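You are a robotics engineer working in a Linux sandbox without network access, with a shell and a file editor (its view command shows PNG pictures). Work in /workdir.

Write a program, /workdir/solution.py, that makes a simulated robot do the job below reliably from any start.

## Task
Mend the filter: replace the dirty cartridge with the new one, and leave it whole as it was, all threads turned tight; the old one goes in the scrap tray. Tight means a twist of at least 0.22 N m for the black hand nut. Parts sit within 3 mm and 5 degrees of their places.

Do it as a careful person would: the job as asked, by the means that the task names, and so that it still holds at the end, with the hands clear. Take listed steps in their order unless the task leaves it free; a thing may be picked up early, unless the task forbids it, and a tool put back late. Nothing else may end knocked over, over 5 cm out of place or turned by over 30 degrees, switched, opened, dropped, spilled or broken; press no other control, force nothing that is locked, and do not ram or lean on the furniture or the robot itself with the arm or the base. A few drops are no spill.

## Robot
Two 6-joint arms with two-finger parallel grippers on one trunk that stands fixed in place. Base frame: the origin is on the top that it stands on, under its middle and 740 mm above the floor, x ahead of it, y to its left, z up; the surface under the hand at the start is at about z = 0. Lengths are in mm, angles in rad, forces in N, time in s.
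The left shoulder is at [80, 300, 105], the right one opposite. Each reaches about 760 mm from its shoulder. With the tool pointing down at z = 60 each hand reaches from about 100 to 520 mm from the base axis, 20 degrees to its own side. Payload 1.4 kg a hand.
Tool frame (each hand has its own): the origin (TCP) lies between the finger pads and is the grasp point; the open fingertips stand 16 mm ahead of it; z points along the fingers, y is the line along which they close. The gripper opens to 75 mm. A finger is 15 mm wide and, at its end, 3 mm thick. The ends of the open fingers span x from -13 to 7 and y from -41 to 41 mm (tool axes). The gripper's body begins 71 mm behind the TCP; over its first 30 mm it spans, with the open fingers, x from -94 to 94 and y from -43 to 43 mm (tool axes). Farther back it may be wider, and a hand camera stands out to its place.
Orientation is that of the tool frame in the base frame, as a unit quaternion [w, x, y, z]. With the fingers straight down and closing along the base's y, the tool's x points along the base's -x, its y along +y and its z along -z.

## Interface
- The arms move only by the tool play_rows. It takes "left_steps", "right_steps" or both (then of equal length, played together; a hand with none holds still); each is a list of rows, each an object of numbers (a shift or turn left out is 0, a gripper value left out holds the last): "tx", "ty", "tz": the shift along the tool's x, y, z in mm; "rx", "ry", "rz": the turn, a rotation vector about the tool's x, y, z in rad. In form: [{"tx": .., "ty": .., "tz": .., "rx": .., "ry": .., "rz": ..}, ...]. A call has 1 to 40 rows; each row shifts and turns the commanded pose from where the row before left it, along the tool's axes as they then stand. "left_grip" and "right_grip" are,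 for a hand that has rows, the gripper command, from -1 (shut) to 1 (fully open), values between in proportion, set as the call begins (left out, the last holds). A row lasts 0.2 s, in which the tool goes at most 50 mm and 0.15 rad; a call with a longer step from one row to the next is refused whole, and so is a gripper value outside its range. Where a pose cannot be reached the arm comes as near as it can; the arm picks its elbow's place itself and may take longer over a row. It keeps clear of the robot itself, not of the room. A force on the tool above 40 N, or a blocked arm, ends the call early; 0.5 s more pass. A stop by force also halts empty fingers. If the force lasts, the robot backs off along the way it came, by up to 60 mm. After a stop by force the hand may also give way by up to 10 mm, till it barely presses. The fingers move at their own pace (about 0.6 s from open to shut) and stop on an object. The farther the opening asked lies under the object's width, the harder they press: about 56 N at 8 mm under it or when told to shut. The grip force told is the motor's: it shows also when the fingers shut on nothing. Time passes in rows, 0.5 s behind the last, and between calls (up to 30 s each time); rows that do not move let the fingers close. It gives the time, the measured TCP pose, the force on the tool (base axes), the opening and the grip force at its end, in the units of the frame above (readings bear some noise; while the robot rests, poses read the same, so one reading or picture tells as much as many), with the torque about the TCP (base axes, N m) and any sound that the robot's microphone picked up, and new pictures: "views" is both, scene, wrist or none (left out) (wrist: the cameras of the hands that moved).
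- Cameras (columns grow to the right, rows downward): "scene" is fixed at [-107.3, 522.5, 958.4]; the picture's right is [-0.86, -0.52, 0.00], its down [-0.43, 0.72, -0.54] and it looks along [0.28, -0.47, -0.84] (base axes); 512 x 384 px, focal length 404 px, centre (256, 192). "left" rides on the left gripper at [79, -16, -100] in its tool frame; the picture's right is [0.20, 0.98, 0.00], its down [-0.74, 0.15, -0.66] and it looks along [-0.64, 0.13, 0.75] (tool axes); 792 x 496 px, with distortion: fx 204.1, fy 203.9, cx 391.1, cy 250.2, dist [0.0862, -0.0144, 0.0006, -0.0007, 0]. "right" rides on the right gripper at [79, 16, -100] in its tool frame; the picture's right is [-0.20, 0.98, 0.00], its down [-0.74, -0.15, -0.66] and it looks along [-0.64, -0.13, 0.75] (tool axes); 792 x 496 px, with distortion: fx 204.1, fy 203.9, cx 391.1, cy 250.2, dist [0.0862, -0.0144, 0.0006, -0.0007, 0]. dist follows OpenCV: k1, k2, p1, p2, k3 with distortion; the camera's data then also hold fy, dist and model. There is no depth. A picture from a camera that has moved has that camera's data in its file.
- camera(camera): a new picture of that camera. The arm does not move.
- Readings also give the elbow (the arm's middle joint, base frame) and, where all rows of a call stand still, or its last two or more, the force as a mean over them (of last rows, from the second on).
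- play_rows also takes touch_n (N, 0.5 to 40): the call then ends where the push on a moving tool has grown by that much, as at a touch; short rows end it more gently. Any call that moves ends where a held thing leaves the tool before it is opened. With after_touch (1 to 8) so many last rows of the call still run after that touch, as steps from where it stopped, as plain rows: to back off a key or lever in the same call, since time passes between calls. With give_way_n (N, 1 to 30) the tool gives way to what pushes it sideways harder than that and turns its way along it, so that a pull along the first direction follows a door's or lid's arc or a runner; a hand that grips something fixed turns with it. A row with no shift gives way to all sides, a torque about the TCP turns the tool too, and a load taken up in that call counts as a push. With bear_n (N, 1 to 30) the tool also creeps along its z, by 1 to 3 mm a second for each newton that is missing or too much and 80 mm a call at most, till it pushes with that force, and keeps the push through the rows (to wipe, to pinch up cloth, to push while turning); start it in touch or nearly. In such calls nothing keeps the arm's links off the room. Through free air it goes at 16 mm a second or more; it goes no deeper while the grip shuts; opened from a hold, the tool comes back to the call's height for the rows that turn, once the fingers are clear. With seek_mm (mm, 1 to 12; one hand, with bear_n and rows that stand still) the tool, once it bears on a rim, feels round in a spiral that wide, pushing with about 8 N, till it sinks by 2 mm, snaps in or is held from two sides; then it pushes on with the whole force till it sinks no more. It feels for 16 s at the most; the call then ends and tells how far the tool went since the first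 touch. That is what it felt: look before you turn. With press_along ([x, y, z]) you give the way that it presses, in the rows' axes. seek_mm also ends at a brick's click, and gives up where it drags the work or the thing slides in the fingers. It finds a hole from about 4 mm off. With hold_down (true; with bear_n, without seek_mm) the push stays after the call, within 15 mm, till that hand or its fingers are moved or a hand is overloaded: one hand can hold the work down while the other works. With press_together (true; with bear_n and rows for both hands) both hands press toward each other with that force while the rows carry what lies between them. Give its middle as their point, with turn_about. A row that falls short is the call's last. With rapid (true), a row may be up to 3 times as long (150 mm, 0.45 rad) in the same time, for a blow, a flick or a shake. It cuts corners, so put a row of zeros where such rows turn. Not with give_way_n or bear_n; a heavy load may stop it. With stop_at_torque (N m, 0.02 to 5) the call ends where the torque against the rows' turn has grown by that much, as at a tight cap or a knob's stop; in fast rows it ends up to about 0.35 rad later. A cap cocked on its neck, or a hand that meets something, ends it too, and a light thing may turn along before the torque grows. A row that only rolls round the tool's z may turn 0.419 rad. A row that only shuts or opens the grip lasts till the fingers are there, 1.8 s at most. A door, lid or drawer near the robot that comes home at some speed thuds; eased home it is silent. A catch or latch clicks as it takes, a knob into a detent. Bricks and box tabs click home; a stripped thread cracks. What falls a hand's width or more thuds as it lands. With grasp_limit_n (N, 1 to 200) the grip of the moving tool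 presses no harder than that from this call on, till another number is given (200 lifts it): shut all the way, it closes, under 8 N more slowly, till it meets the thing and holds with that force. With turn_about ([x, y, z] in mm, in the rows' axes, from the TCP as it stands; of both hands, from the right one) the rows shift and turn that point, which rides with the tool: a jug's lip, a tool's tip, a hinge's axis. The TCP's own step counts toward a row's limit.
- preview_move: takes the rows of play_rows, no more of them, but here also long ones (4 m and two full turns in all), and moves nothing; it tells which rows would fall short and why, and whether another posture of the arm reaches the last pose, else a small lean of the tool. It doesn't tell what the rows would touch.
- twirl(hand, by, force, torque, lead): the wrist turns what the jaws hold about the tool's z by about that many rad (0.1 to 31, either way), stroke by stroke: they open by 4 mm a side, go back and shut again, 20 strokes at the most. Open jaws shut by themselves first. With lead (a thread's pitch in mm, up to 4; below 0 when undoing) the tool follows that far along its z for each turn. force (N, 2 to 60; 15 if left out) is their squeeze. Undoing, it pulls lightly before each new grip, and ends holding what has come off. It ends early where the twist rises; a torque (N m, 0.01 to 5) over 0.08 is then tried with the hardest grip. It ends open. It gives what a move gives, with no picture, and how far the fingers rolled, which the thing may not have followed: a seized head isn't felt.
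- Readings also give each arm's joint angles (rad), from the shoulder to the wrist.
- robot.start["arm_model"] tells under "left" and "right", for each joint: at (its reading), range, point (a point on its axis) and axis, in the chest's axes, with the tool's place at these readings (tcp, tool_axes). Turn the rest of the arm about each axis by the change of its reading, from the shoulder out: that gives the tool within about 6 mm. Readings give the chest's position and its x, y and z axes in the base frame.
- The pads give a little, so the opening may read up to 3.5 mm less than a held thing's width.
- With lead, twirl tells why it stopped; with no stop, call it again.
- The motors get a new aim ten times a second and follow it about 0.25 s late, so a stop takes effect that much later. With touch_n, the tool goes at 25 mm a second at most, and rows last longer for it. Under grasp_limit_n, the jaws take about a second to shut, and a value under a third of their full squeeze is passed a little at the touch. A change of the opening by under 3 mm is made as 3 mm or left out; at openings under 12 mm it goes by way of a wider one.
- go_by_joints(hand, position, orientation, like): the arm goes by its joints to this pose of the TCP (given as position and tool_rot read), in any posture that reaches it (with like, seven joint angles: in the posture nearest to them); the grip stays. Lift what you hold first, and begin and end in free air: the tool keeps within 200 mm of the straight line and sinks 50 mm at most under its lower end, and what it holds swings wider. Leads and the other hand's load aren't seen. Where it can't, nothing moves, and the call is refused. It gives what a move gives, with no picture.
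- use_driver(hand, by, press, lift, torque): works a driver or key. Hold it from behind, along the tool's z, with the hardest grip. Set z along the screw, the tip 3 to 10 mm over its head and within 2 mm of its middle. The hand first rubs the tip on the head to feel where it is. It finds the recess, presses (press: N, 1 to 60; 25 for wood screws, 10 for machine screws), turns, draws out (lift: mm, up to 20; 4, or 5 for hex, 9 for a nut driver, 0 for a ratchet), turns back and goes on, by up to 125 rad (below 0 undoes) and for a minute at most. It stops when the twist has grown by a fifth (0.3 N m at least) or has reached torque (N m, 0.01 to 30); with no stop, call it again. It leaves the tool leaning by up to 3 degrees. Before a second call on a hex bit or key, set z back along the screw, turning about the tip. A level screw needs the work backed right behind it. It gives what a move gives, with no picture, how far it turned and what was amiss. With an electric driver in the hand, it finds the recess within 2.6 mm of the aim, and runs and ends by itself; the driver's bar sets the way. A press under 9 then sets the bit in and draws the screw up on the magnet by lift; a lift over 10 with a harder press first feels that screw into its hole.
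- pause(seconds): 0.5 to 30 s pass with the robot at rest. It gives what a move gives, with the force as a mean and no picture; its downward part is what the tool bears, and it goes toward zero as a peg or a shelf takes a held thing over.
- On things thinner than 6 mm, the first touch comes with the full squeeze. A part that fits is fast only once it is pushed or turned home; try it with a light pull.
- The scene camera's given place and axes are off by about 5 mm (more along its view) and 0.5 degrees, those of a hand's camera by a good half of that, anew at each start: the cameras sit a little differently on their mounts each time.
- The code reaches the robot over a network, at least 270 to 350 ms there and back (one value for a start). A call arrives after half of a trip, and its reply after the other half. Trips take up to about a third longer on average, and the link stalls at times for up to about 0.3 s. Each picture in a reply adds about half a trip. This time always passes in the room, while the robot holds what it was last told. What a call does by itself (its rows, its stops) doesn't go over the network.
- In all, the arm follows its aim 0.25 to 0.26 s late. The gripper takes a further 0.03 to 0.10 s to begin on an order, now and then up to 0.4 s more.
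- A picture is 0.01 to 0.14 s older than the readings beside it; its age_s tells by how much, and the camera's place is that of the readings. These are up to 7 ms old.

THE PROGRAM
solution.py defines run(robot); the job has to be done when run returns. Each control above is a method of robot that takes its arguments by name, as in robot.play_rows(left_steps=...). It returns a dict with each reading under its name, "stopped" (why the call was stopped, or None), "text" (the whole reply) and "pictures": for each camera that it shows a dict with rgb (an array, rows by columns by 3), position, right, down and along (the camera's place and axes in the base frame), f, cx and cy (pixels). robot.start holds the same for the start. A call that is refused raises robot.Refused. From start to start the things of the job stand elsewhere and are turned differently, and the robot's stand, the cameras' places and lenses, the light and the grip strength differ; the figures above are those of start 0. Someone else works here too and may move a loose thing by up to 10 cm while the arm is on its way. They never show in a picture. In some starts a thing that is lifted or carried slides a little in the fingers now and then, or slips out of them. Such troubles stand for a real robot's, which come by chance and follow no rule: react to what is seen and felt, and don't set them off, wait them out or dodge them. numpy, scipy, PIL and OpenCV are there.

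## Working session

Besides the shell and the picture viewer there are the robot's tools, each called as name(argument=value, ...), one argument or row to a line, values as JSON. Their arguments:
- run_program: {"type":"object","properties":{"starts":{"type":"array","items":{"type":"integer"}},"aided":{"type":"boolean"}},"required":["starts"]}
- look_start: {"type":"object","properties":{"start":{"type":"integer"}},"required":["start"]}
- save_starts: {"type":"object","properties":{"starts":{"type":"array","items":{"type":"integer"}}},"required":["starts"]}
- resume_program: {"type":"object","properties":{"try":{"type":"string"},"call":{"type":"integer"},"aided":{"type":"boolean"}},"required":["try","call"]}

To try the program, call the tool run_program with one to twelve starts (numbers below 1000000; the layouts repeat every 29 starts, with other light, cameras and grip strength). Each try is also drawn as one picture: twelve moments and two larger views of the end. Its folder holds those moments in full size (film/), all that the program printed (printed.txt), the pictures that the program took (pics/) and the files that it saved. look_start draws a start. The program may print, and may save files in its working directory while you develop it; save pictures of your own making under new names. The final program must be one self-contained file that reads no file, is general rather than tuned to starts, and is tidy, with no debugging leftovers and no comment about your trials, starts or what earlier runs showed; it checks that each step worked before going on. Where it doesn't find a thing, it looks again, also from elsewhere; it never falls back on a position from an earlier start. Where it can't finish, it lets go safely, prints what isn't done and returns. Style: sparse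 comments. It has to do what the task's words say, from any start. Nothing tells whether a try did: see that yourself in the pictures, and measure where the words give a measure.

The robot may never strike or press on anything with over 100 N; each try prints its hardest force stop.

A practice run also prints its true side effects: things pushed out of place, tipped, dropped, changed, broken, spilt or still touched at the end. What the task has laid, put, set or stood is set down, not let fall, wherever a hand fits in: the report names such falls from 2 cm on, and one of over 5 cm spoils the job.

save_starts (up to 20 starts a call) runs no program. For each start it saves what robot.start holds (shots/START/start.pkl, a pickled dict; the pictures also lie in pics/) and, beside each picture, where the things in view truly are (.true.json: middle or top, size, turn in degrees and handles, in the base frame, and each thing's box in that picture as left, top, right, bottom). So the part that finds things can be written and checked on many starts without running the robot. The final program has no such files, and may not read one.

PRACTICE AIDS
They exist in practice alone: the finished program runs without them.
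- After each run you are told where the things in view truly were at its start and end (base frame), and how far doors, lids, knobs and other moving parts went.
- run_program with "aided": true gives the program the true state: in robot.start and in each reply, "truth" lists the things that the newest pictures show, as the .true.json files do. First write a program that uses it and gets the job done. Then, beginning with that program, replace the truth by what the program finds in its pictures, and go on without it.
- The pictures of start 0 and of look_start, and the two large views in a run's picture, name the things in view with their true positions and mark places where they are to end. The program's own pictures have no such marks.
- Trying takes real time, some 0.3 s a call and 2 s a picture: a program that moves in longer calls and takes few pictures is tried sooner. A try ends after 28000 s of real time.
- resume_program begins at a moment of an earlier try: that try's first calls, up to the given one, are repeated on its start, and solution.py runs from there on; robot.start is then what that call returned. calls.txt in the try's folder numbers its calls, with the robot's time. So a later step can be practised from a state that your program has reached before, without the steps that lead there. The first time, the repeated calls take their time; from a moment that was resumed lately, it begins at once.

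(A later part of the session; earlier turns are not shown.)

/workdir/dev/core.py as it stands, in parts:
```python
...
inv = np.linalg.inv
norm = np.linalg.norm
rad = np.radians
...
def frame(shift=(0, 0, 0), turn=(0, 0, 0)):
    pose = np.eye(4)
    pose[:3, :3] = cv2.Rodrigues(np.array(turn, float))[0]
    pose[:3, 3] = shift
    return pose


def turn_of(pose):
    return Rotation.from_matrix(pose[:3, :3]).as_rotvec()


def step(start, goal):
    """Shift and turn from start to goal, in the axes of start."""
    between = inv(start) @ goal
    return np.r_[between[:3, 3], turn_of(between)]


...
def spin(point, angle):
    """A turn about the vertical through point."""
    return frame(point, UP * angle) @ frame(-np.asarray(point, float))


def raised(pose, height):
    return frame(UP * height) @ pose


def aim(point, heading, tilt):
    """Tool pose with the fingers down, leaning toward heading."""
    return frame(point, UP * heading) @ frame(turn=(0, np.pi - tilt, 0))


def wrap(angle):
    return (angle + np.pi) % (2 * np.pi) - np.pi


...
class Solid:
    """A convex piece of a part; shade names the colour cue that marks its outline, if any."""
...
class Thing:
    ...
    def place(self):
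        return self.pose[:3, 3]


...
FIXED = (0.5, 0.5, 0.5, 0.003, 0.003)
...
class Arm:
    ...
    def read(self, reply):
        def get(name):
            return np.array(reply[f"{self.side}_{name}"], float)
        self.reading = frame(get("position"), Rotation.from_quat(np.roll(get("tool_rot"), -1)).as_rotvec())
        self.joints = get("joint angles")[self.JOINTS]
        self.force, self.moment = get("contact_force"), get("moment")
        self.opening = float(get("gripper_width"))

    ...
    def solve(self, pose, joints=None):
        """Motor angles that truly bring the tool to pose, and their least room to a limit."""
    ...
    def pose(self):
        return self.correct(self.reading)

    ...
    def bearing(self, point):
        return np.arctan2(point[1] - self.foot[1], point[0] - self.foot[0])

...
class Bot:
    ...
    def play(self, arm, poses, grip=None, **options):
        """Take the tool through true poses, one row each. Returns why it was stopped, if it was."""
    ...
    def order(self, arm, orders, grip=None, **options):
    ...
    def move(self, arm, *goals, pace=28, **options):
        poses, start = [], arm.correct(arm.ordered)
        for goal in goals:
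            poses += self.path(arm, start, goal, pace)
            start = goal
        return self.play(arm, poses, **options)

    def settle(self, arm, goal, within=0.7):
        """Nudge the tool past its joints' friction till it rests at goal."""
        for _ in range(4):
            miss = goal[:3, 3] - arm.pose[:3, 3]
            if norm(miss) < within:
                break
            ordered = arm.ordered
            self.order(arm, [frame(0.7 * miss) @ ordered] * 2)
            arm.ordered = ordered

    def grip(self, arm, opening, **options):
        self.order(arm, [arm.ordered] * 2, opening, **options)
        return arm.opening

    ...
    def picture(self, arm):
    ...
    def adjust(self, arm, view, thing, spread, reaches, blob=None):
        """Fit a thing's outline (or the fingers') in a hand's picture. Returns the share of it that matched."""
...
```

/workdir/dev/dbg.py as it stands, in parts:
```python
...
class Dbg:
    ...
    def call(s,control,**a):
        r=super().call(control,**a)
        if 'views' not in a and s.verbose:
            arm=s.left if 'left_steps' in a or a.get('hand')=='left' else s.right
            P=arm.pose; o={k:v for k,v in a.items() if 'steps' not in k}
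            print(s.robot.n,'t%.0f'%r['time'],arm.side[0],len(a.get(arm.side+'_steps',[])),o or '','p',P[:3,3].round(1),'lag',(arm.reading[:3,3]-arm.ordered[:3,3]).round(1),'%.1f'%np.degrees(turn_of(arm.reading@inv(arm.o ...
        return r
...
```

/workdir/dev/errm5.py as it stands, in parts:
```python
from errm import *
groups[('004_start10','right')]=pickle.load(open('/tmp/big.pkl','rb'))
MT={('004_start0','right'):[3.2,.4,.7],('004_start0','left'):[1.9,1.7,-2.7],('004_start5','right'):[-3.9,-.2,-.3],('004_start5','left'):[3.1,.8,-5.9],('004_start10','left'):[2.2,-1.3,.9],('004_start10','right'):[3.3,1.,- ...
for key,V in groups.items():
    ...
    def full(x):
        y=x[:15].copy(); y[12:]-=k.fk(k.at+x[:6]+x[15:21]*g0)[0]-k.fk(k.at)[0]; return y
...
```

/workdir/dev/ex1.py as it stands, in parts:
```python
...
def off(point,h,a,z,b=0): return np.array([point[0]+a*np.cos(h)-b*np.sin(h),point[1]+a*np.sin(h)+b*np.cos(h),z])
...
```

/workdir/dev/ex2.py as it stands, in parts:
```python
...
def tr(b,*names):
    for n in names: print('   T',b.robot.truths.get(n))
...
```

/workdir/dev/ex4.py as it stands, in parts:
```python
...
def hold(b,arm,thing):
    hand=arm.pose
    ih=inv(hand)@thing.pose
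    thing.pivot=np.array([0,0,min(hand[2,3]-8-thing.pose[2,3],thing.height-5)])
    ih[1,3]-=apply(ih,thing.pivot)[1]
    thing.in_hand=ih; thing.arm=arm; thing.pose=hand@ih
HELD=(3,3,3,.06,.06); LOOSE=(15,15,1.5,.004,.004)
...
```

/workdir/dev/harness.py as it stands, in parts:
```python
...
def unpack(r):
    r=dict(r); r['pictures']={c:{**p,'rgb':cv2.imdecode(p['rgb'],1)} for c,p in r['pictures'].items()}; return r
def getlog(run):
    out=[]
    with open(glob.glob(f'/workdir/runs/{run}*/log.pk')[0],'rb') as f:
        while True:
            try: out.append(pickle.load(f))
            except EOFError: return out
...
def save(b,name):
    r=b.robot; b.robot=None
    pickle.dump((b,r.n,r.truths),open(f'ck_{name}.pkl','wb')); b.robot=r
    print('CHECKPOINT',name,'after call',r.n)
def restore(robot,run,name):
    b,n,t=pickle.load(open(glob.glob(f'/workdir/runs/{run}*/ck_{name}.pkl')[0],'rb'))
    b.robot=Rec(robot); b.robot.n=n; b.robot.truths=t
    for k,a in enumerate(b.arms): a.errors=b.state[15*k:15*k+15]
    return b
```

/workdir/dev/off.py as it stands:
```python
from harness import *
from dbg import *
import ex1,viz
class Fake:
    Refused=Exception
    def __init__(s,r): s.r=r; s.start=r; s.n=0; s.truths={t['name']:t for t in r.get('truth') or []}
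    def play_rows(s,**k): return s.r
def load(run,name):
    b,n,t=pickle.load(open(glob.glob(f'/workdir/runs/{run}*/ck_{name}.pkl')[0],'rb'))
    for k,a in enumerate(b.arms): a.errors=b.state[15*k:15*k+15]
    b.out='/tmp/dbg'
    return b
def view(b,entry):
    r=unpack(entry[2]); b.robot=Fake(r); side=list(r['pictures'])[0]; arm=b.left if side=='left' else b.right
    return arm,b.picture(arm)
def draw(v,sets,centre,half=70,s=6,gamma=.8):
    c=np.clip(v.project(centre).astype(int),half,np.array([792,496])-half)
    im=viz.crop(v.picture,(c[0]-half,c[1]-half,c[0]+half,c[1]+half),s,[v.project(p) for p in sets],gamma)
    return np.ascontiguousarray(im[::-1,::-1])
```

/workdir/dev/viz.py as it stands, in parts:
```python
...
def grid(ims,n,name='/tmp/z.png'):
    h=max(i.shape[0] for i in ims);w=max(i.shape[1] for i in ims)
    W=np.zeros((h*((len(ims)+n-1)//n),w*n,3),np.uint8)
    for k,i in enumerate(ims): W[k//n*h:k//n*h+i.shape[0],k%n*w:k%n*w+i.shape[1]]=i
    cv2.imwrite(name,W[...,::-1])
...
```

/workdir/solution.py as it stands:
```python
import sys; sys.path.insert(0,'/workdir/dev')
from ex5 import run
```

View /tmp/z.png

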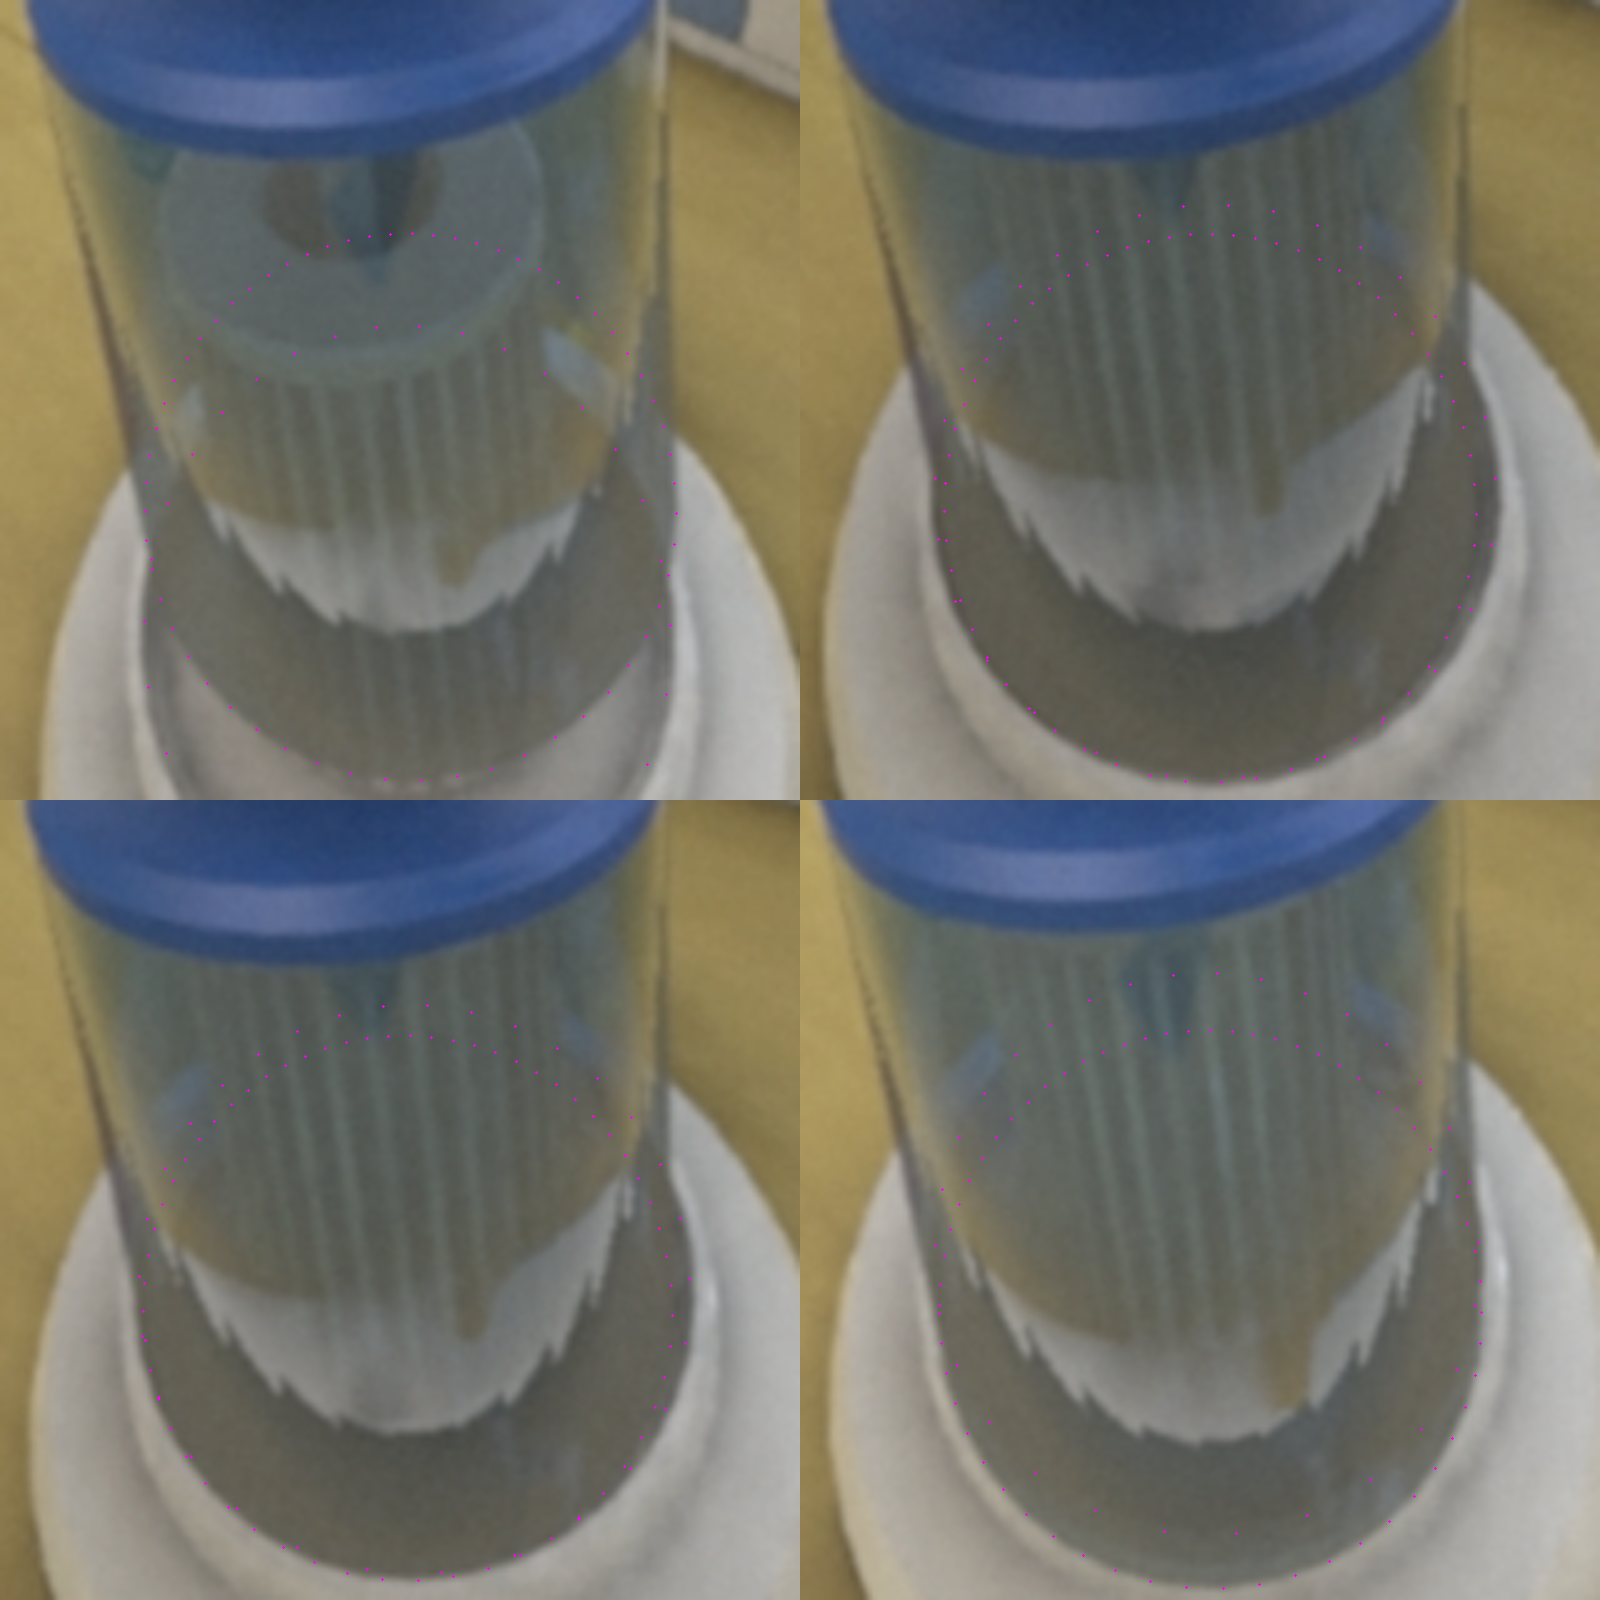

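```bash
cd /workdir/dev; cat > t5.py <<'E'
from off import *
import matplotlib; matplotlib.use('Agg'); import matplotlib.pyplot as plt
fig,ax=plt.subplots(5,6,figsize=(20,14))
def go(L,row,side):
    st=L[0][2]
    if 'left' in st['pictures'] and st['pictures']['left']['rgb'].ndim<3: st=unpack(st)
    A=Arm(st,side); cmd=A.reading; prev=A.joints; out=[]
    for name,k,r in L[1:]:
        if name!='play_rows' or side+'_steps' not in k: continue
        if r['stopped']: break
        for w in k[side+'_steps']: cmd=cmd@frame([w.get(a,0) for a in('tx','ty','tz')],[w.get(a,0) for a in('rx','ry','rz')])
        A.read(r); q,_=A.solve(cmd,A.joints); qr,_=A.solve(A.reading,A.joints)
        if A.opening>44: out.append((q-prev,qr-q))
        prev=q
    out=np.degrees(np.array(out))
    for j in range(6): ax[row,j].plot(np.clip(out[:,0,j],-4,4),out[:,1,j],'.'); ax[row,j].grid()
go(getlog('006'),0,'right')
for i,s in enumerate(('004_start0','004_start5','004_start10','004_start17')):
    for side in SIDES: go(viz.load(s),i+1,side)
plt.savefig('/tmp/z.png',dpi=70)
E
python t5.py 2>&1 | tail -5
```

```text
Traceback (most recent call last):
  File "/workdir/dev/t5.py", line 2, in <module>
    import matplotlib; matplotlib.use('Agg'); import matplotlib.pyplot as plt
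    ^^^^^^^^^^^^^^^^^
ModuleNotFoundError: No module named 'matplotlib'
```

```bash
cd /workdir/dev; python - <<'E'
s=open('t5.py').read()
s=s.replace("import matplotlib; matplotlib.use('Agg'); import matplotlib.pyplot as plt\nfig,ax=plt.subplots(5,6,figsize=(20,14))","W=np.full((5*240,6*260,3),255,np.uint8)")
s=s.replace("    for j in range(6): ax[row,j].plot(np.clip(out[:,0,j],-4,4),out[:,1,j],'.'); ax[row,j].grid()","""    for j in range(6):
        x0,y0=j*260+130,row*240+120
        for g in (-.5,0,.5): cv2.line(W,(x0-120,int(y0-g*130)),(x0+120,int(y0-g*130)),(200,200,200))
        cv2.line(W,(x0,y0-110),(x0,y0+110),(200,200,200))
        for a,e in out[:,:,j]: cv2.circle(W,(int(x0+np.clip(a,-3,3)*38),int(y0-e*130)),2,(255,0,0) if side=='left' else (0,0,255),-1)""")
s=s.replace("plt.savefig('/tmp/z.png',dpi=70)","cv2.imwrite('/tmp/z.png',W)")
open('t5.py','w').write(s)
E
python t5.py 2>&1 | tail -5
```

```text
(no output)
```

View /tmp/z.png

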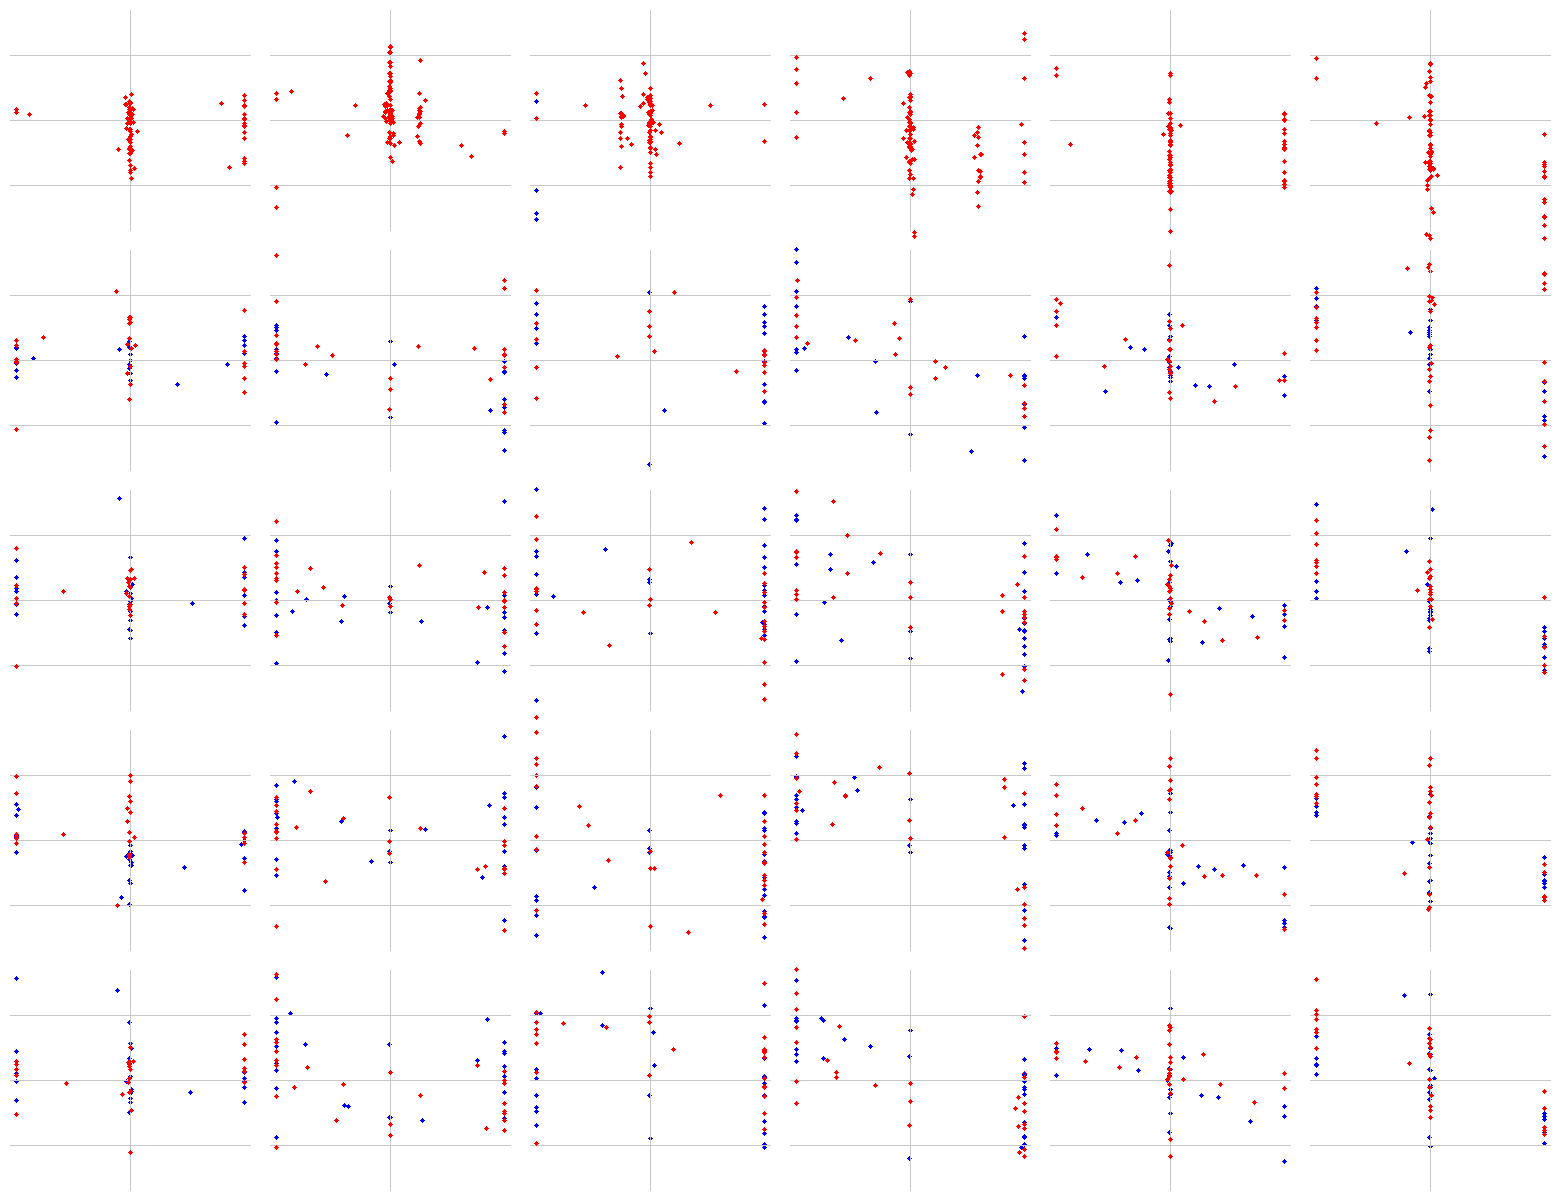

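```bash
cd /workdir/dev; python - <<'E'
s=open('core.py').read()
old=s[s.index("    def settle("):s.index("    def grip(")]
new='''    def settle(self, arm, goal, within=0.8, lean=0.5, tries=4):
        """Nudge the tool past its joints' friction and sag till it rests at goal."""
        for _ in range(tries):
            miss = step(arm.pose, goal)
            if norm(miss[:3]) < within and norm(miss[3:]) < rad(lean):
                break
            ordered = arm.ordered
            self.order(arm, [ordered @ frame(*np.split(0.7 * miss, 2))] * 2)
            arm.ordered = ordered

'''
s=s.replace(old,new)
open('core.py','w').write(s)
s=open('dbg.py').read()
s=s.replace("'%.1f'%np.degrees(turn_of(arm.reading@inv(arm.ordered))[2])","np.degrees(turn_of(arm.reading@inv(arm.ordered))).round(1)").replace("r['stopped'] or ''","(r['stopped'] or '')[:90]").replace("('left','right','time','chest')","('left','right','time','chest','stopped in')")
open('dbg.py','w').write(s)
E
cat > ex6.py <<'E'
from harness import *
from dbg import *
from ex1 import off,B
from ex2 import tr
from ex4 import hold,HELD,LOOSE
def run(robot):
    b=restore(robot,'011','overrod'); L,R=b.left,b.right
    b.base.own=(b.base.own[0],Solid([(48,29.1),(47.5,38.5)]),b.base.own[2]); b.new.covered=True
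    H='clear filter housing'; h=R.bearing(b.base.place); N='black hand nut'
    def over(t,z,dh=0):
        p=frame((*b.base.place[:2],z))@inv(t.in_hand)
        return spin(b.base.place,wrap(h+dh-np.arctan2(-p[1,0],-p[0,0])))@p
    def look(t):
        v=b.picture(R); b.adjust(R,v,t,HELD,(6,4,2.5)); b.adjust(R,v,b.base,FIXED,(6,4,2.5))
    t=b.housing
    b.move(R,over(t,64),pace=8); b.settle(R,over(t,64))
    for k in range(3):
        b.move(R,over(t,43),pace=3,touch_n=8); look(t); b.settle(R,over(t,43),1.2,.4)
        print('BEFORE',t.place-b.base.place,np.degrees(t.pose[:2,2]))
        b.move(R,over(t,25),pace=2,touch_n=6); b.picture(R); tr(b,H); print('AFTER',t.place)
    b.grip(R,60); b.housing.arm=None; b.housing.pose=None; b.base.riders=[b.new,b.housing]
    b.move(R,raised(R.pose,50),pace=10,grip=75); b.adjust(R,b.picture(R),b.base,FIXED,(6,4,2.5)); tr(b,H,'water filter base')
    save(b,'housed')
    T=rad(18); t=b.nut; hs=R.bearing(t.place)
    def sp(z): return aim(off(t.place,hs,-3,z),hs,T)
    b.move(R,sp(200),sp(90)); b.adjust(R,b.picture(R),t,LOOSE,(12,8,4,2.5))
    b.move(R,sp(40)); b.adjust(R,b.picture(R),t,LOOSE,(6,4,2.5))
    z=19.5+t.place[2]
    b.move(R,sp(z),pace=8,grip=55); b.settle(R,sp(z)); b.adjust(R,b.picture(R),t,LOOSE,(4,2.5))
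    b.grip(R,0,grasp_limit_n=25); hold(b,R,t)
    b.move(R,sp(60),pace=8); b.adjust(R,b.picture(R),t,HELD,(6,4,2.5)); tr(b,N)
    b.move(R,sp(200),over(t,175),over(t,160,1)); look(t)
    b.move(R,over(t,156,1)); b.settle(R,over(t,156,1)); look(t); b.settle(R,over(t,156,1)); b.picture(R); tr(b,N); print(t.place-b.base.place)
    save(b,'nutover')
    b.move(R,over(t,146,1),pace=1,touch_n=4); look(t); tr(b,N); print(t.place-b.base.place)
    z=t.place[2]-1.5
    for k in range(3):
        if k:
            b.play(R,[over(t,z+1.5,x) for x in np.linspace(-1,1,20)]); b.settle(R,over(t,z+1.5,1)); b.grip(R,0)
        b.play(R,[over(t,z+(x-1)*.2,x) for x in np.linspace(1,-1,21)]); z-=.4
        b.picture(R); tr(b,N)
        b.play(R,[over(t,z+5.5,-1)]*3); print('LIFT',t.place[2]-z-1.5)
        b.play(R,[over(t,z+1.5,-1)]*3)
        b.grip(R,46); b.picture(R); tr(b,N)
    save(b,'started')
E
sed -i 's/ex5/ex6/' ../solution.py
```

```text
(no output)
```

resume_program(
  try="011_start0",
  call=333,
  aided=true,
)

```text
start 0: the program ran to its end; ended at 836 s after 73 calls; force stops 0; side effects: none; picture: runs/012_start0/film.png
truly, at the start (base frame, mm): water filter base middle [210.0, -47.0, 76.0], turned -84.0 degrees; cartridge middle [295.0, -248.0, 45.0], turned -16.0 degrees; clear filter housing middle [197.0, -86.0, 87.0], turned -84.0 degrees; black hand nut middle [197.0, -86.0, 153.0], turned -84.0 degrees; dirty cartridge middle [197.0, -86.0, 75.0], turned -84.0 degrees; scrap top [255.0, 380.0, 4.0], turned -90.0 degrees; scrap tray middle [255.0, 380.0, 15.0], turned -90.0 degrees; leaflet middle [479.0, -152.0, 133.0], turned -94.0 degrees
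truly, at the end (base frame, mm): water filter base middle [210.0, -48.0, 76.0], turned -84.0 degrees; cartridge middle [197.0, -87.0, 75.0], turned 29.0 degrees; clear filter housing middle [196.0, -87.0, 87.0], turned -82.0 degrees; black hand nut middle [197.0, -87.0, 159.0], turned 54.0 degrees; dirty cartridge middle [252.0, 372.0, 49.0], turned 9.0 degrees; scrap tray middle [255.0, 380.0, 15.0], turned -90.0 degrees; leaflet middle [479.0, -152.0, 133.0], turned -94.0 degrees
] [-0.2 -1.6 -0.3] F [-1.9 -1.6 -1.2] M [ 0.04 -0.02 -0.01] w 46.4 0.1 
390 t803 r 2  p [199.4 -90.8 172.6] lag [ 0.3 -0.6  1. ] [-0.2 -0.4  0. ] F [-1.7 -1.1 -1.3] M [ 0.01 -0.04 -0.02] w 46.4 0.1 
391 t804 r 2 {'right_grip': -1.0} p [199.7 -90.4 172.6] lag [-0.   0.3  0.7] [-0.  -0.2  0.2] F [-0.7 -1.5  0.6] M [ 0.06 -0.06 -0.03] w 34.7 21.6 
392 t810 r 21  p [193.8 -87.4 171.7] lag [ 0.4 -0.6  1.7] [-0.1 -0.   0.8] F [ 0.7 -3.4  1.6] M [ 0.   -0.06  0.07] w 34.7 21.7 
   T {'name': 'black hand nut', 'centre': [197.0, -87.0, 159.0], 'size': [36.0, 36.0, 17.0], 'yaw': 169.0, 'tilt': 0, 'foot_top_z': [151.0, 168.0]}
394 t812 r 3  p [194.1 -87.4 172.9] lag [ 0.7 -0.5 -2.8] [-0.7  0.3  0.4] F [ -0.6  -3.4 -14.3] M [ 0.28 -0.12  0.08] w 34.7 20.9 
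LIFT 1.401147925739025
395 t814 r 3  p [193.7 -87.4 172.5] lag [ 0.3 -0.5  0.8] [-0.7  0.3  0.4] F [3.1 1.8 0.7] M [0.   0.08 0.05] w 34.7 21.1 
396 t815 r 2 {'right_grip': 0.22666666666666657} p [193.2 -87.5 172.1] lag [-0.2 -0.6  0.5] [-0.6  0.3  0.4] F [1.2 0.7 1.5] M [-0.01 -0.02  0.  ] w 45.6 0.0 
   T {'name': 'black hand nut', 'centre': [197.0, -87.0, 159.0], 'size': [36.0, 36.0, 17.0], 'yaw': 168.0, 'tilt': 0, 'foot_top_z': [151.0, 168.0]}
398 t821 r 20  p [198.5 -89.7 172.4] lag [-1.3  1.   0.9] [-0.1  0.1 -0.3] F [-0.5 -0.8 -1.4] M [ 0.03 -0.02  0.02] w 45.6 0.0 
399 t822 r 2  p [199.8 -91.2 171.9] lag [-0.7  0.1  1. ] [-0.2  0.  -0.4] F [0.4 1.7 0.4] M [-0.02 -0.01 -0.02] w 45.6 0.1 
400 t824 r 2 {'right_grip': -1.0} p [200.4 -90.7 171.9] lag [0.7 0.  0.3] [-0.2 -0.1  0.4] F [-3.5 -1.4 -0.2] M [ 0.16 -0.4  -0.06] w 35.1 21.4 
401 t829 r 21  p [193.7 -87.6 171.4] lag [ 0.4 -0.8  1.9] [-0.   0.1  1.1] F [0.4 1.4 8. ] M [-0.11  0.05  0.08] w 35.1 21.3 
   T {'name': 'black hand nut', 'centre': [197.0, -87.0, 159.0], 'size': [36.0, 36.0, 17.0], 'yaw': 54.0, 'tilt': 0, 'foot_top_z': [150.0, 167.0]}
403 t832 r 3  p [193.6 -87.4 172.1] lag [ 0.3 -0.5 -3.1] [-0.4  0.3  0.8] F [  0.5  -2.9 -11.5] M [ 0.22 -0.03  0.05] w 35.1 21.9 
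LIFT 0.9818739130889753
404 t833 r 3  p [193.5 -87.7 171.5] lag [ 0.2 -0.9  0.4] [-0.2  0.2  0.9] F [1.6 2.4 4.9] M [-0.36  0.09  0.04] w 35.1 21.5 
405 t835 r 2 {'right_grip': 0.22666666666666657} p [193.5 -87.6 171.5] lag [ 0.2 -0.8  0.4] [-0.2  0.2  0.9] F [ 0.1 -0.6 -0.2] M [-0.01 -0.02  0.05] w 46.0 0.0 
   T {'name': 'black hand nut', 'centre': [197.0, -87.0, 159.0], 'size': [36.0, 36.0, 17.0], 'yaw': 54.0, 'tilt': 0, 'foot_top_z': [150.0, 167.0]}
CHECKPOINT started after call 406
```

```bash
cd /workdir; cat runs/012_start0/printed.txt | cut -c1-190 | sed "s/'size'.*'yaw'/yaw/"
```

```text
334 t703 r 1  p [200.6 -89.8 180.7] lag [ 2.7 -0.3 -0.2] [-0.7  1.2 -0.2] F [0.5 0.1 0. ] M [-0.03  0.01  0.02] w 40.6 44.2 
335 t704 r 2  p [198.8 -89.4 180. ] lag [ 2.4 -0.1 -0.5] [-0.7  1.4 -0. ] F [ 0.7 -0.5 -1.9] M [0.01 0.   0.02] w 40.6 44.1 
336 t706 r 2  p [198.8 -89.4 180.1] lag [ 1.2  0.2 -1. ] [-0.4  0.8  0.2] F [ 0.7 -0.1 -1.5] M [-0.01  0.02  0.03] w 40.6 44.1 
337 t707 r 2  p [198.8 -90.3 180.4] lag [ 1.1 -0.7 -0.5] [-0.2  0.3 -0.1] F [-0.2 -0.8 -2.6] M [ 0.01 -0.02 -0.02] w 40.6 43.7 
338 t708 r 2  p [198.8 -90.2 180.5] lag [ 1.1 -1.3 -0.2] [-0.  -0.  -0.3] F [ 0.4 -0.9 -3.1] M [-0.03 -0.01  0.04] w 40.6 44.5 
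339 t710 r 7 {'touch_n': 8} p [197.3 -89.4 159.2] lag [-0.9  0.1 -0.3] [-0.   0.2 -0.1] F [ 1.3  1.1 -0.1] M [-0.05  0.05  0.  ] w 40.6 44.6 
340   see housing n 107 match 0.94 med 0.19 surprise 0 at [198.6 -87.1  42.7] tilt [ 0.1 -0.1] truth [197.0, -87.0, 98.0] 0
340   see filter base n 77 match 0.99 med 0.10 surprise 0 at [198.7 -86.4   0.1] tilt [ 0. -0.] truth [197.0, -87.0, 98.0] 0
BEFORE [-0.02 -0.67 42.66] [ 0.14 -0.13]
341 t714 r 9 {'touch_n': 6} p [196.5 -89.2 148. ] lag [-0.7  0.   6.4] [ 0.2  0.1 -0. ] F [-0.7 -1.8 -1.6] M [ 0.04 -0.03 -0.01] w 40.6 44.4 stopped in row 7 (right hand): the force on the t
   T {'name': 'clear filter housing', 'centre': [197.0, -86.0, 87.0], yaw: -82.0, 'tilt': 0, 'foot_top_z': [30.0, 145.0]}
AFTER [197.77 -85.92  31.45]
343 t717 r 4 {'touch_n': 8} p [195.7 -89.8 158. ] lag [-1.5 -0.4 -1.6] [-0.1  0.3  0.2] F [ 0.  -1.2 -4.4] M [ 0.01 -0.05 -0.01] w 40.6 43.7 
344   see housing n 105 match 0.93 med 0.21 surprise 0 at [196.9 -87.9  41.1] tilt [0.2 0.2] truth [195.0, -87.0, 97.0] 1
344   see filter base n 78 match 0.99 med 0.13 surprise 2 at [198.4 -86.1   0. ] tilt [0. 0.] truth [195.0, -87.0, 97.0] 1
345 t720 r 2  p [196.2 -90.  159.1] lag [-1.8 -1.2 -1.6] [-0.4  0.5  0.2] F [-1.1 -1.7 -3.1] M [ 0.05 -0.01  0.  ] w 40.6 44.5 
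346 t721 r 2  p [196.1 -89.7 159.3] lag [-1.6 -1.  -0.8] [-0.6  0.4 -0. ] F [ 0.8 -0.7 -3.3] M [ 0.   -0.03  0.02] w 40.6 43.7 
347 t722 r 2  p [196.4 -90.1 159.1] lag [-1.4 -1.3 -0.8] [-0.6  0.1 -0.3] F [ 1.3 -0.3 -0.3] M [ 0.01 -0.03 -0.03] w 40.6 44.4 
348 t724 r 2  p [196.3 -88.9 159.1] lag [-1.3 -0.3 -0.9] [-0.6  0.  -0.1] F [-1.  -2.1 -3.3] M [-0.01  0.02 -0.01] w 40.6 44.1 
BEFORE [-0.69 -0.8  42.57] [-0.01  0.41]
349 t726 r 10 {'touch_n': 6} p [196.6 -89.  148.5] lag [-0.5 -0.2  7. ] [-0.1  0.1 -0.1] F [-0.2 -0.3 -1.3] M [ 0.05 -0.01  0.01] w 40.6 44.2 stopped in row 8 (right hand): the force on the 
   T {'name': 'clear filter housing', 'centre': [197.0, -86.0, 87.0], yaw: -82.0, 'tilt': 0, 'foot_top_z': [30.0, 145.0]}
AFTER [197.99 -86.48  32.01]
351 t729 r 4 {'touch_n': 8} p [196.2 -90.3 157.6] lag [-0.8 -1.3 -2. ] [-0.6  0.2 -0.1] F [-0.3 -1.4 -3.4] M [ 0.05 -0.01  0.02] w 40.6 44.4 
352   see housing n 105 match 0.93 med 0.22 surprise 0 at [197.6 -89.   41.1] tilt [0.1 0.5] truth [196.0, -88.0, 96.0] 1
352   see filter base n 78 match 0.97 med 0.10 surprise 0 at [198.8 -86.5   0.1] tilt [-0.  0.] truth [196.0, -88.0, 96.0] 1
353 t732 r 2  p [197.1 -89.9 159. ] lag [-0.7 -1.6 -2. ] [-0.9  0.5 -0.3] F [-1.4 -1.5 -4. ] M [ 0.03 -0.03 -0.04] w 40.6 44.7 
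354 t733 r 2  p [196.8 -89.9 159.6] lag [-0.4 -1.4 -0.3] [-0.6  0.3 -0.2] F [ 1.   1.3 -0.8] M [ 0.    0.01 -0.03] w 40.6 43.9 
BEFORE [-0.68 -1.03 43.02] [0.04 0.19]
355 t735 r 10 {'touch_n': 6} p [197.2 -89.6 147.9] lag [-0.3 -0.4  6.5] [ 0.2 -0.  -0.1] F [-0.8 -2.2  0.4] M [ 0.08 -0.22 -0.03] w 40.6 43.8 stopped in row 9 (right hand): the force on the 
   T {'name': 'clear filter housing', 'centre': [197.0, -86.0, 87.0], yaw: -82.0, 'tilt': 0, 'foot_top_z': [30.0, 144.0]}
AFTER [198.69 -86.48  31.37]
357 t738 r 2 {'right_grip': 0.6000000000000001} p [197.6 -88.9 147.8] lag [ 0.3  0.2 -0.1] [ 0.2 -0.2  0. ] F [ 0.5 -0.6  0.4] M [-0.05  0.03  0.01] w 59.7 0.1 
358 t740 r 5 {'right_grip': 1.0} p [198.8 -87.4 198.5] lag [1.2 1.4 0.9] [ 0.5 -0.3  0.1] F [-0.4 -2.3 -3.1] M [ 0.04 -0.04  0.  ] w 74.5 0.0 
359   see filter base n 148 match 0.91 med 0.34 surprise 5 at [199.  -86.6   0.6] tilt [ 0.2 -0.2] truth [197.0, -86.0, 87.0] 0
   T {'name': 'clear filter housing', 'centre': [197.0, -86.0, 87.0], yaw: -82.0, 'tilt': 0, 'foot_top_z': [30.0, 144.0]}
   T {'name': 'water filter base', 'centre': [210.0, -48.0, 76.0], yaw: -84.0, 'tilt': 0, 'foot_top_z': [0.0, 152.0]}
CHECKPOINT housed after call 359
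360 t747 r 25  p [ 263.7 -464.2   88.3] lag [ 2.   0.9 -1.7] [ 0.4 -0.3  0.3] F [-0.7  0.6  0.9] M [ 0.05  0.03 -0.01] w 74.5 0.1 
361   see nut n 47 match 1.00 med 0.24 surprise 1 at [ 262.3 -467.1   -1.5] tilt [ 0. -0.] truth [264.0, -467.0, 9.0] 0
362 t750 r 2  p [ 262.5 -463.6   38.4] lag [ 2.6  1.7 -1.6] [ 0.4 -0.3  0.3] F [0.4 0.  1.7] M [ 0.02  0.04 -0.02] w 74.5 0.0 
363   see nut n 58 match 0.97 med 0.17 surprise 0 at [ 261.6 -466.8   -1. ] tilt [ 0. -0.] truth [264.0, -467.0, 9.0] 0
364 t752 r 3 {'right_grip': 0.46666666666666656} p [ 261.3 -462.2   17.2] lag [ 2.2  2.8 -1.5] [ 0.6 -0.1  0.3] F [ 0.3 -0.8  6.7] M [-0.01  0.19  0.01] w 54.6 0.0 
365 t754 r 2  p [ 260.4 -463.3   17.4] lag [ 2.6  3.4 -2.2] [ 0.7 -0.4  0.3] F [0.4 2.3 2. ] M [-0.08  0.07  0.  ] w 54.2 0.1 
366 t755 r 2  p [ 260.1 -464.4   18.3] lag [ 1.7  1.5 -1.1] [ 0.4 -0.6  0. ] F [-1.6  1.5 -0.8] M [ 0.02 -0.02 -0.01] w 54.6 0.0 
367 t756 r 2  p [ 259.7 -465.1   18.1] lag [ 1.1  0.1 -0.6] [ 0.1 -0.4 -0.1] F [-1.4  1.2 -0.5] M [ 0.01  0.   -0.02] w 54.6 0.1 
368   see nut n 65 match 0.94 med 0.18 surprise 0 at [ 261.3 -466.6   -0.7] tilt [ 0.1 -0.1] truth [264.0, -467.0, 9.0] 0
369 t760 r 2 {'grasp_limit_n': 25, 'right_grip': -1.0} p [ 258.9 -465.9   18.4] lag [-0.4 -1.  -0.2] [-0.3  0.1 -0.3] F [ 0.7  0.5 -0.6] M [-0.04 -0.01  0.01] w 34.3 21.0 
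370 t762 r 6  p [ 257.7 -465.8   58.8] lag [-0.6 -0.3 -1.2] [-0.2  0.1 -0.5] F [ 0.5  0.6 -2.8] M [ 0.   -0.06 -0.02] w 34.3 21.8 
371   see nut n 34 match 1.00 med 0.04 surprise 0 at [ 260.6 -467.1   38.9] tilt [0.8 0.4] truth [262.0, -467.0, 49.0] 0
   T {'name': 'black hand nut', 'centre': [262.0, -467.0, 49.0], yaw: -117.0, 'tilt': 0, 'foot_top_z': [40.0, 57.0]}
372 t771 r 37  p [201.6 -88.3 176.7] lag [ 1.   0.9 -2.4] [-0.2 -0.1 -0.5] F [-1.6 -1.8 -2. ] M [ 0.   -0.03 -0.05] w 34.3 20.8 
373   see nut n 30 match 1.00 med 0.09 surprise 0 at [200.9 -86.6 157. ] tilt [-0.3 -0. ] truth [199.0, -85.0, 165.0] 1
373   see filter base n 182 match 0.95 med 0.30 surprise 10 at [198.5 -87.2   0.2] tilt [ 0.4 -0.2] truth [197.0, -86.0, 87.0] 0
374 t774 r 1  p [200.3 -90.3 173. ] lag [ 0.1  0.  -2.8] [-0.5  0.3 -0.4] F [-0.1  2.6  2.3] M [-0.05 -0.01 -0.01] w 34.3 21.0 
375 t775 r 2  p [200.1 -89.9 175. ] lag [ 0.   0.6 -2.5] [-0.6  0.4 -0.4] F [1.3 1.1 1.6] M [ 0.   -0.01  0.  ] w 34.3 21.2 
376   see nut n 29 match 1.00 med 0.09 surprise 0 at [198.8 -87.5 154.8] tilt [ 0.6 -0.1] truth [197.0, -87.0, 163.0] 1
376   see filter base n 177 match 0.97 med 0.23 surprise 3 at [198.5 -87.    0.3] tilt [-0.  -0.2] truth [196.0, -86.0, 87.0] 0
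377 t778 r 2  p [200.7 -90.  175.4] lag [ 0.4  0.9 -1. ] [-0.1  0.6 -0.1] F [ 0.3  0.2 -1.5] M [ 0.01  0.03 -0.01] w 34.3 20.7 
378 t779 r 2  p [200.  -91.2 176.2] lag [ 0.  -0.5  0.2] [-0.1 -0.2 -0.1] F [0.8 1.1 0.5] M [0.   0.02 0.  ] w 34.3 21.0 
   T {'name': 'black hand nut', 'centre': [198.0, -88.0, 164.0], yaw: 38.0, 'tilt': 1, 'foot_top_z': [155.0, 173.0]}
[ -0.23  -0.57 155.85]
CHECKPOINT nutover after call 379
380 t782 r 10 {'touch_n': 4} p [200.2 -91.6 172.7] lag [-0.3 -1.   6.7] [-0.1 -0.5  0.2] F [-0.5 -1.5 -0.9] M [-0.01 -0.02  0.  ] w 34.3 21.4 stopped in row 7 (right hand): the force on the 
381   see nut n 29 match 1.00 med 0.09 surprise 0 at [199. -89. 152.] tilt [-0.9  0.2] truth [198.0, -89.0, 161.0] 2
381   see filter base n 172 match 1.00 med 0.25 surprise 8 at [197.8 -86.8   0.1] tilt [-0.  -0.2] truth [196.0, -86.0, 87.0] 0
   T {'name': 'black hand nut', 'centre': [198.0, -89.0, 161.0], yaw: 38.0, 'tilt': 2, 'foot_top_z': [152.0, 170.0]}
[  1.24  -2.18 151.86]
382 t789 r 21  p [194.7 -87.8 171.1] lag [ 1.2 -0.9  0.9] [-0.1 -1.3  1.2] F [-0.8 -0.8  2.7] M [-0.3  -0.02  0.07] w 34.3 21.6 
   T {'name': 'black hand nut', 'centre': [197.0, -87.0, 160.0], yaw: -75.0, 'tilt': 0, 'foot_top_z': [151.0, 168.0]}
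384 t791 r 3  p [194.6 -87.3 172.3] lag [ 1.1 -0.3 -3.6] [-0.6 -1.   0.6] F [ -0.1  -2.7 -14.7] M [ 0.37 -0.07  0.06] w 34.3 21.2 
LIFT 0.47151654404913756
385 t793 r 3  p [194.4 -87.6 171.7] lag [ 0.9 -0.6 -0.1] [-0.5 -1.1  0.6] F [1.9 3.3 2.7] M [-0.23  0.21  0.02] w 34.3 21.3 
386 t794 r 2 {'right_grip': 0.22666666666666657} p [194.1 -87.4 171.8] lag [ 0.5 -0.4 -0. ] [-0.4 -1.   0.4] F [0.5 1.3 0.3] M [ 0.01 -0.01  0.02] w 46.4 0.1 
   T {'name': 'black hand nut', 'centre': [197.0, -87.0, 160.0], yaw: -76.0, 'tilt': 0, 'foot_top_z': [151.0, 168.0]}
388 t800 r 20  p [201.1 -91.7 171.6] lag [ 1.4 -1.  -0.1] [-0.2 -1.1 -0.2] F [0.3 1.3 1.2] M [-0.03  0.01 -0.08] w 46.4 0.0 
389 t801 r 2  p [200.5 -91.4 172.4] lag [ 1.8 -1.4  0.5] [-0.2 -1.6 -0.3] F [-1.9 -1.6 -1.2] M [ 0.04 -0.02 -0.01] w 46.4 0.1 
390 t803 r 2  p [199.4 -90.8 172.6] lag [ 0.3 -0.6  1. ] [-0.2 -0.4  0. ] F [-1.7 -1.1 -1.3] M [ 0.01 -0.04 -0.02] w 46.4 0.1 
391 t804 r 2 {'right_grip': -1.0} p [199.7 -90.4 172.6] lag [-0.   0.3  0.7] [-0.  -0.2  0.2] F [-0.7 -1.5  0.6] M [ 0.06 -0.06 -0.03] w 34.7 21.6 
392 t810 r 21  p [193.8 -87.4 171.7] lag [ 0.4 -0.6  1.7] [-0.1 -0.   0.8] F [ 0.7 -3.4  1.6] M [ 0.   -0.06  0.07] w 34.7 21.7 
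   T {'name': 'black hand nut', 'centre': [197.0, -87.0, 159.0], yaw: 169.0, 'tilt': 0, 'foot_top_z': [151.0, 168.0]}
394 t812 r 3  p [194.1 -87.4 172.9] lag [ 0.7 -0.5 -2.8] [-0.7  0.3  0.4] F [ -0.6  -3.4 -14.3] M [ 0.28 -0.12  0.08] w 34.7 20.9 
LIFT 1.401147925739025
395 t814 r 3  p [193.7 -87.4 172.5] lag [ 0.3 -0.5  0.8] [-0.7  0.3  0.4] F [3.1 1.8 0.7] M [0.   0.08 0.05] w 34.7 21.1 
396 t815 r 2 {'right_grip': 0.22666666666666657} p [193.2 -87.5 172.1] lag [-0.2 -0.6  0.5] [-0.6  0.3  0.4] F [1.2 0.7 1.5] M [-0.01 -0.02  0.  ] w 45.6 0.0 
   T {'name': 'black hand nut', 'centre': [197.0, -87.0, 159.0], yaw: 168.0, 'tilt': 0, 'foot_top_z': [151.0, 168.0]}
398 t821 r 20  p [198.5 -89.7 172.4] lag [-1.3  1.   0.9] [-0.1  0.1 -0.3] F [-0.5 -0.8 -1.4] M [ 0.03 -0.02  0.02] w 45.6 0.0 
399 t822 r 2  p [199.8 -91.2 171.9] lag [-0.7  0.1  1. ] [-0.2  0.  -0.4] F [0.4 1.7 0.4] M [-0.02 -0.01 -0.02] w 45.6 0.1 
400 t824 r 2 {'right_grip': -1.0} p [200.4 -90.7 171.9] lag [0.7 0.  0.3] [-0.2 -0.1  0.4] F [-3.5 -1.4 -0.2] M [ 0.16 -0.4  -0.06] w 35.1 21.4 
401 t829 r 21  p [193.7 -87.6 171.4] lag [ 0.4 -0.8  1.9] [-0.   0.1  1.1] F [0.4 1.4 8. ] M [-0.11  0.05  0.08] w 35.1 21.3 
   T {'name': 'black hand nut', 'centre': [197.0, -87.0, 159.0], yaw: 54.0, 'tilt': 0, 'foot_top_z': [150.0, 167.0]}
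403 t832 r 3  p [193.6 -87.4 172.1] lag [ 0.3 -0.5 -3.1] [-0.4  0.3  0.8] F [  0.5  -2.9 -11.5] M [ 0.22 -0.03  0.05] w 35.1 21.9 
LIFT 0.9818739130889753
404 t833 r 3  p [193.5 -87.7 171.5] lag [ 0.2 -0.9  0.4] [-0.2  0.2  0.9] F [1.6 2.4 4.9] M [-0.36  0.09  0.04] w 35.1 21.5 
405 t835 r 2 {'right_grip': 0.22666666666666657} p [193.5 -87.6 171.5] lag [ 0.2 -0.8  0.4] [-0.2  0.2  0.9] F [ 0.1 -0.6 -0.2] M [-0.01 -0.02  0.05] w 46.0 0.0 
   T {'name': 'black hand nut', 'centre': [197.0, -87.0, 159.0], yaw: 54.0, 'tilt': 0, 'foot_top_z': [150.0, 167.0]}
CHECKPOINT started after call 406
```

```bash
cd /workdir/dev
cat > ex7.py <<'E'
from harness import *
from dbg import *
from ex1 import off,B
from ex4 import hold,HELD,LOOSE
def yaws(b):
    b.picture(b.right); T=b.robot.truths
    print('    nut',T['black hand nut']['yaw'],T['black hand nut']['foot_top_z'],'base',T['water filter base']['yaw'],T['water filter base']['centre'],'housing',T['clear filter housing']['yaw'])
def run(robot):
    b=restore(robot,'012','started'); R=b.right; t=b.nut
    h=R.bearing(b.base.place)
    def over(z,dh=0):
        p=frame((*b.base.place[:2],z))@inv(t.in_hand)
        return spin(b.base.place,wrap(h+dh-np.arctan2(-p[1,0],-p[0,0])))@p
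    z=150.6; x=-1
    for k in range(22):
        b.play(R,[over(z,a) for a in np.linspace(x,1,20)]); b.settle(R,over(z,1),1.2,1,1); b.grip(R,0)
        st=b.play(R,[over(z+(a-1)*.2,a) for a in np.linspace(1,-1,21)[1:]],stop_at_torque=.15); z-=.4
        if st: break
        if k>12: yaws(b)
        b.grip(R,46)
    yaws(b); save(b,'seated')
    x=wrap(np.arctan2(-R.ordered[1,0],-R.ordered[0,0])-h); print(x)
    b.grip(R,46); z=144
    b.play(R,[over(z,a) for a in np.linspace(x,.6,20)]); b.settle(R,over(z,.6)); b.grip(R,0,grasp_limit_n=40)
    for a in np.arange(.55,-.8,-.05):
        b.play(R,[over(z,a)]*3); yaws(b)
        if R.moment[2]>.75: break
    b.grip(R,46); yaws(b)
E
sed -i 's/ex6/ex7/' ../solution.py
```

```text
(no output)
```

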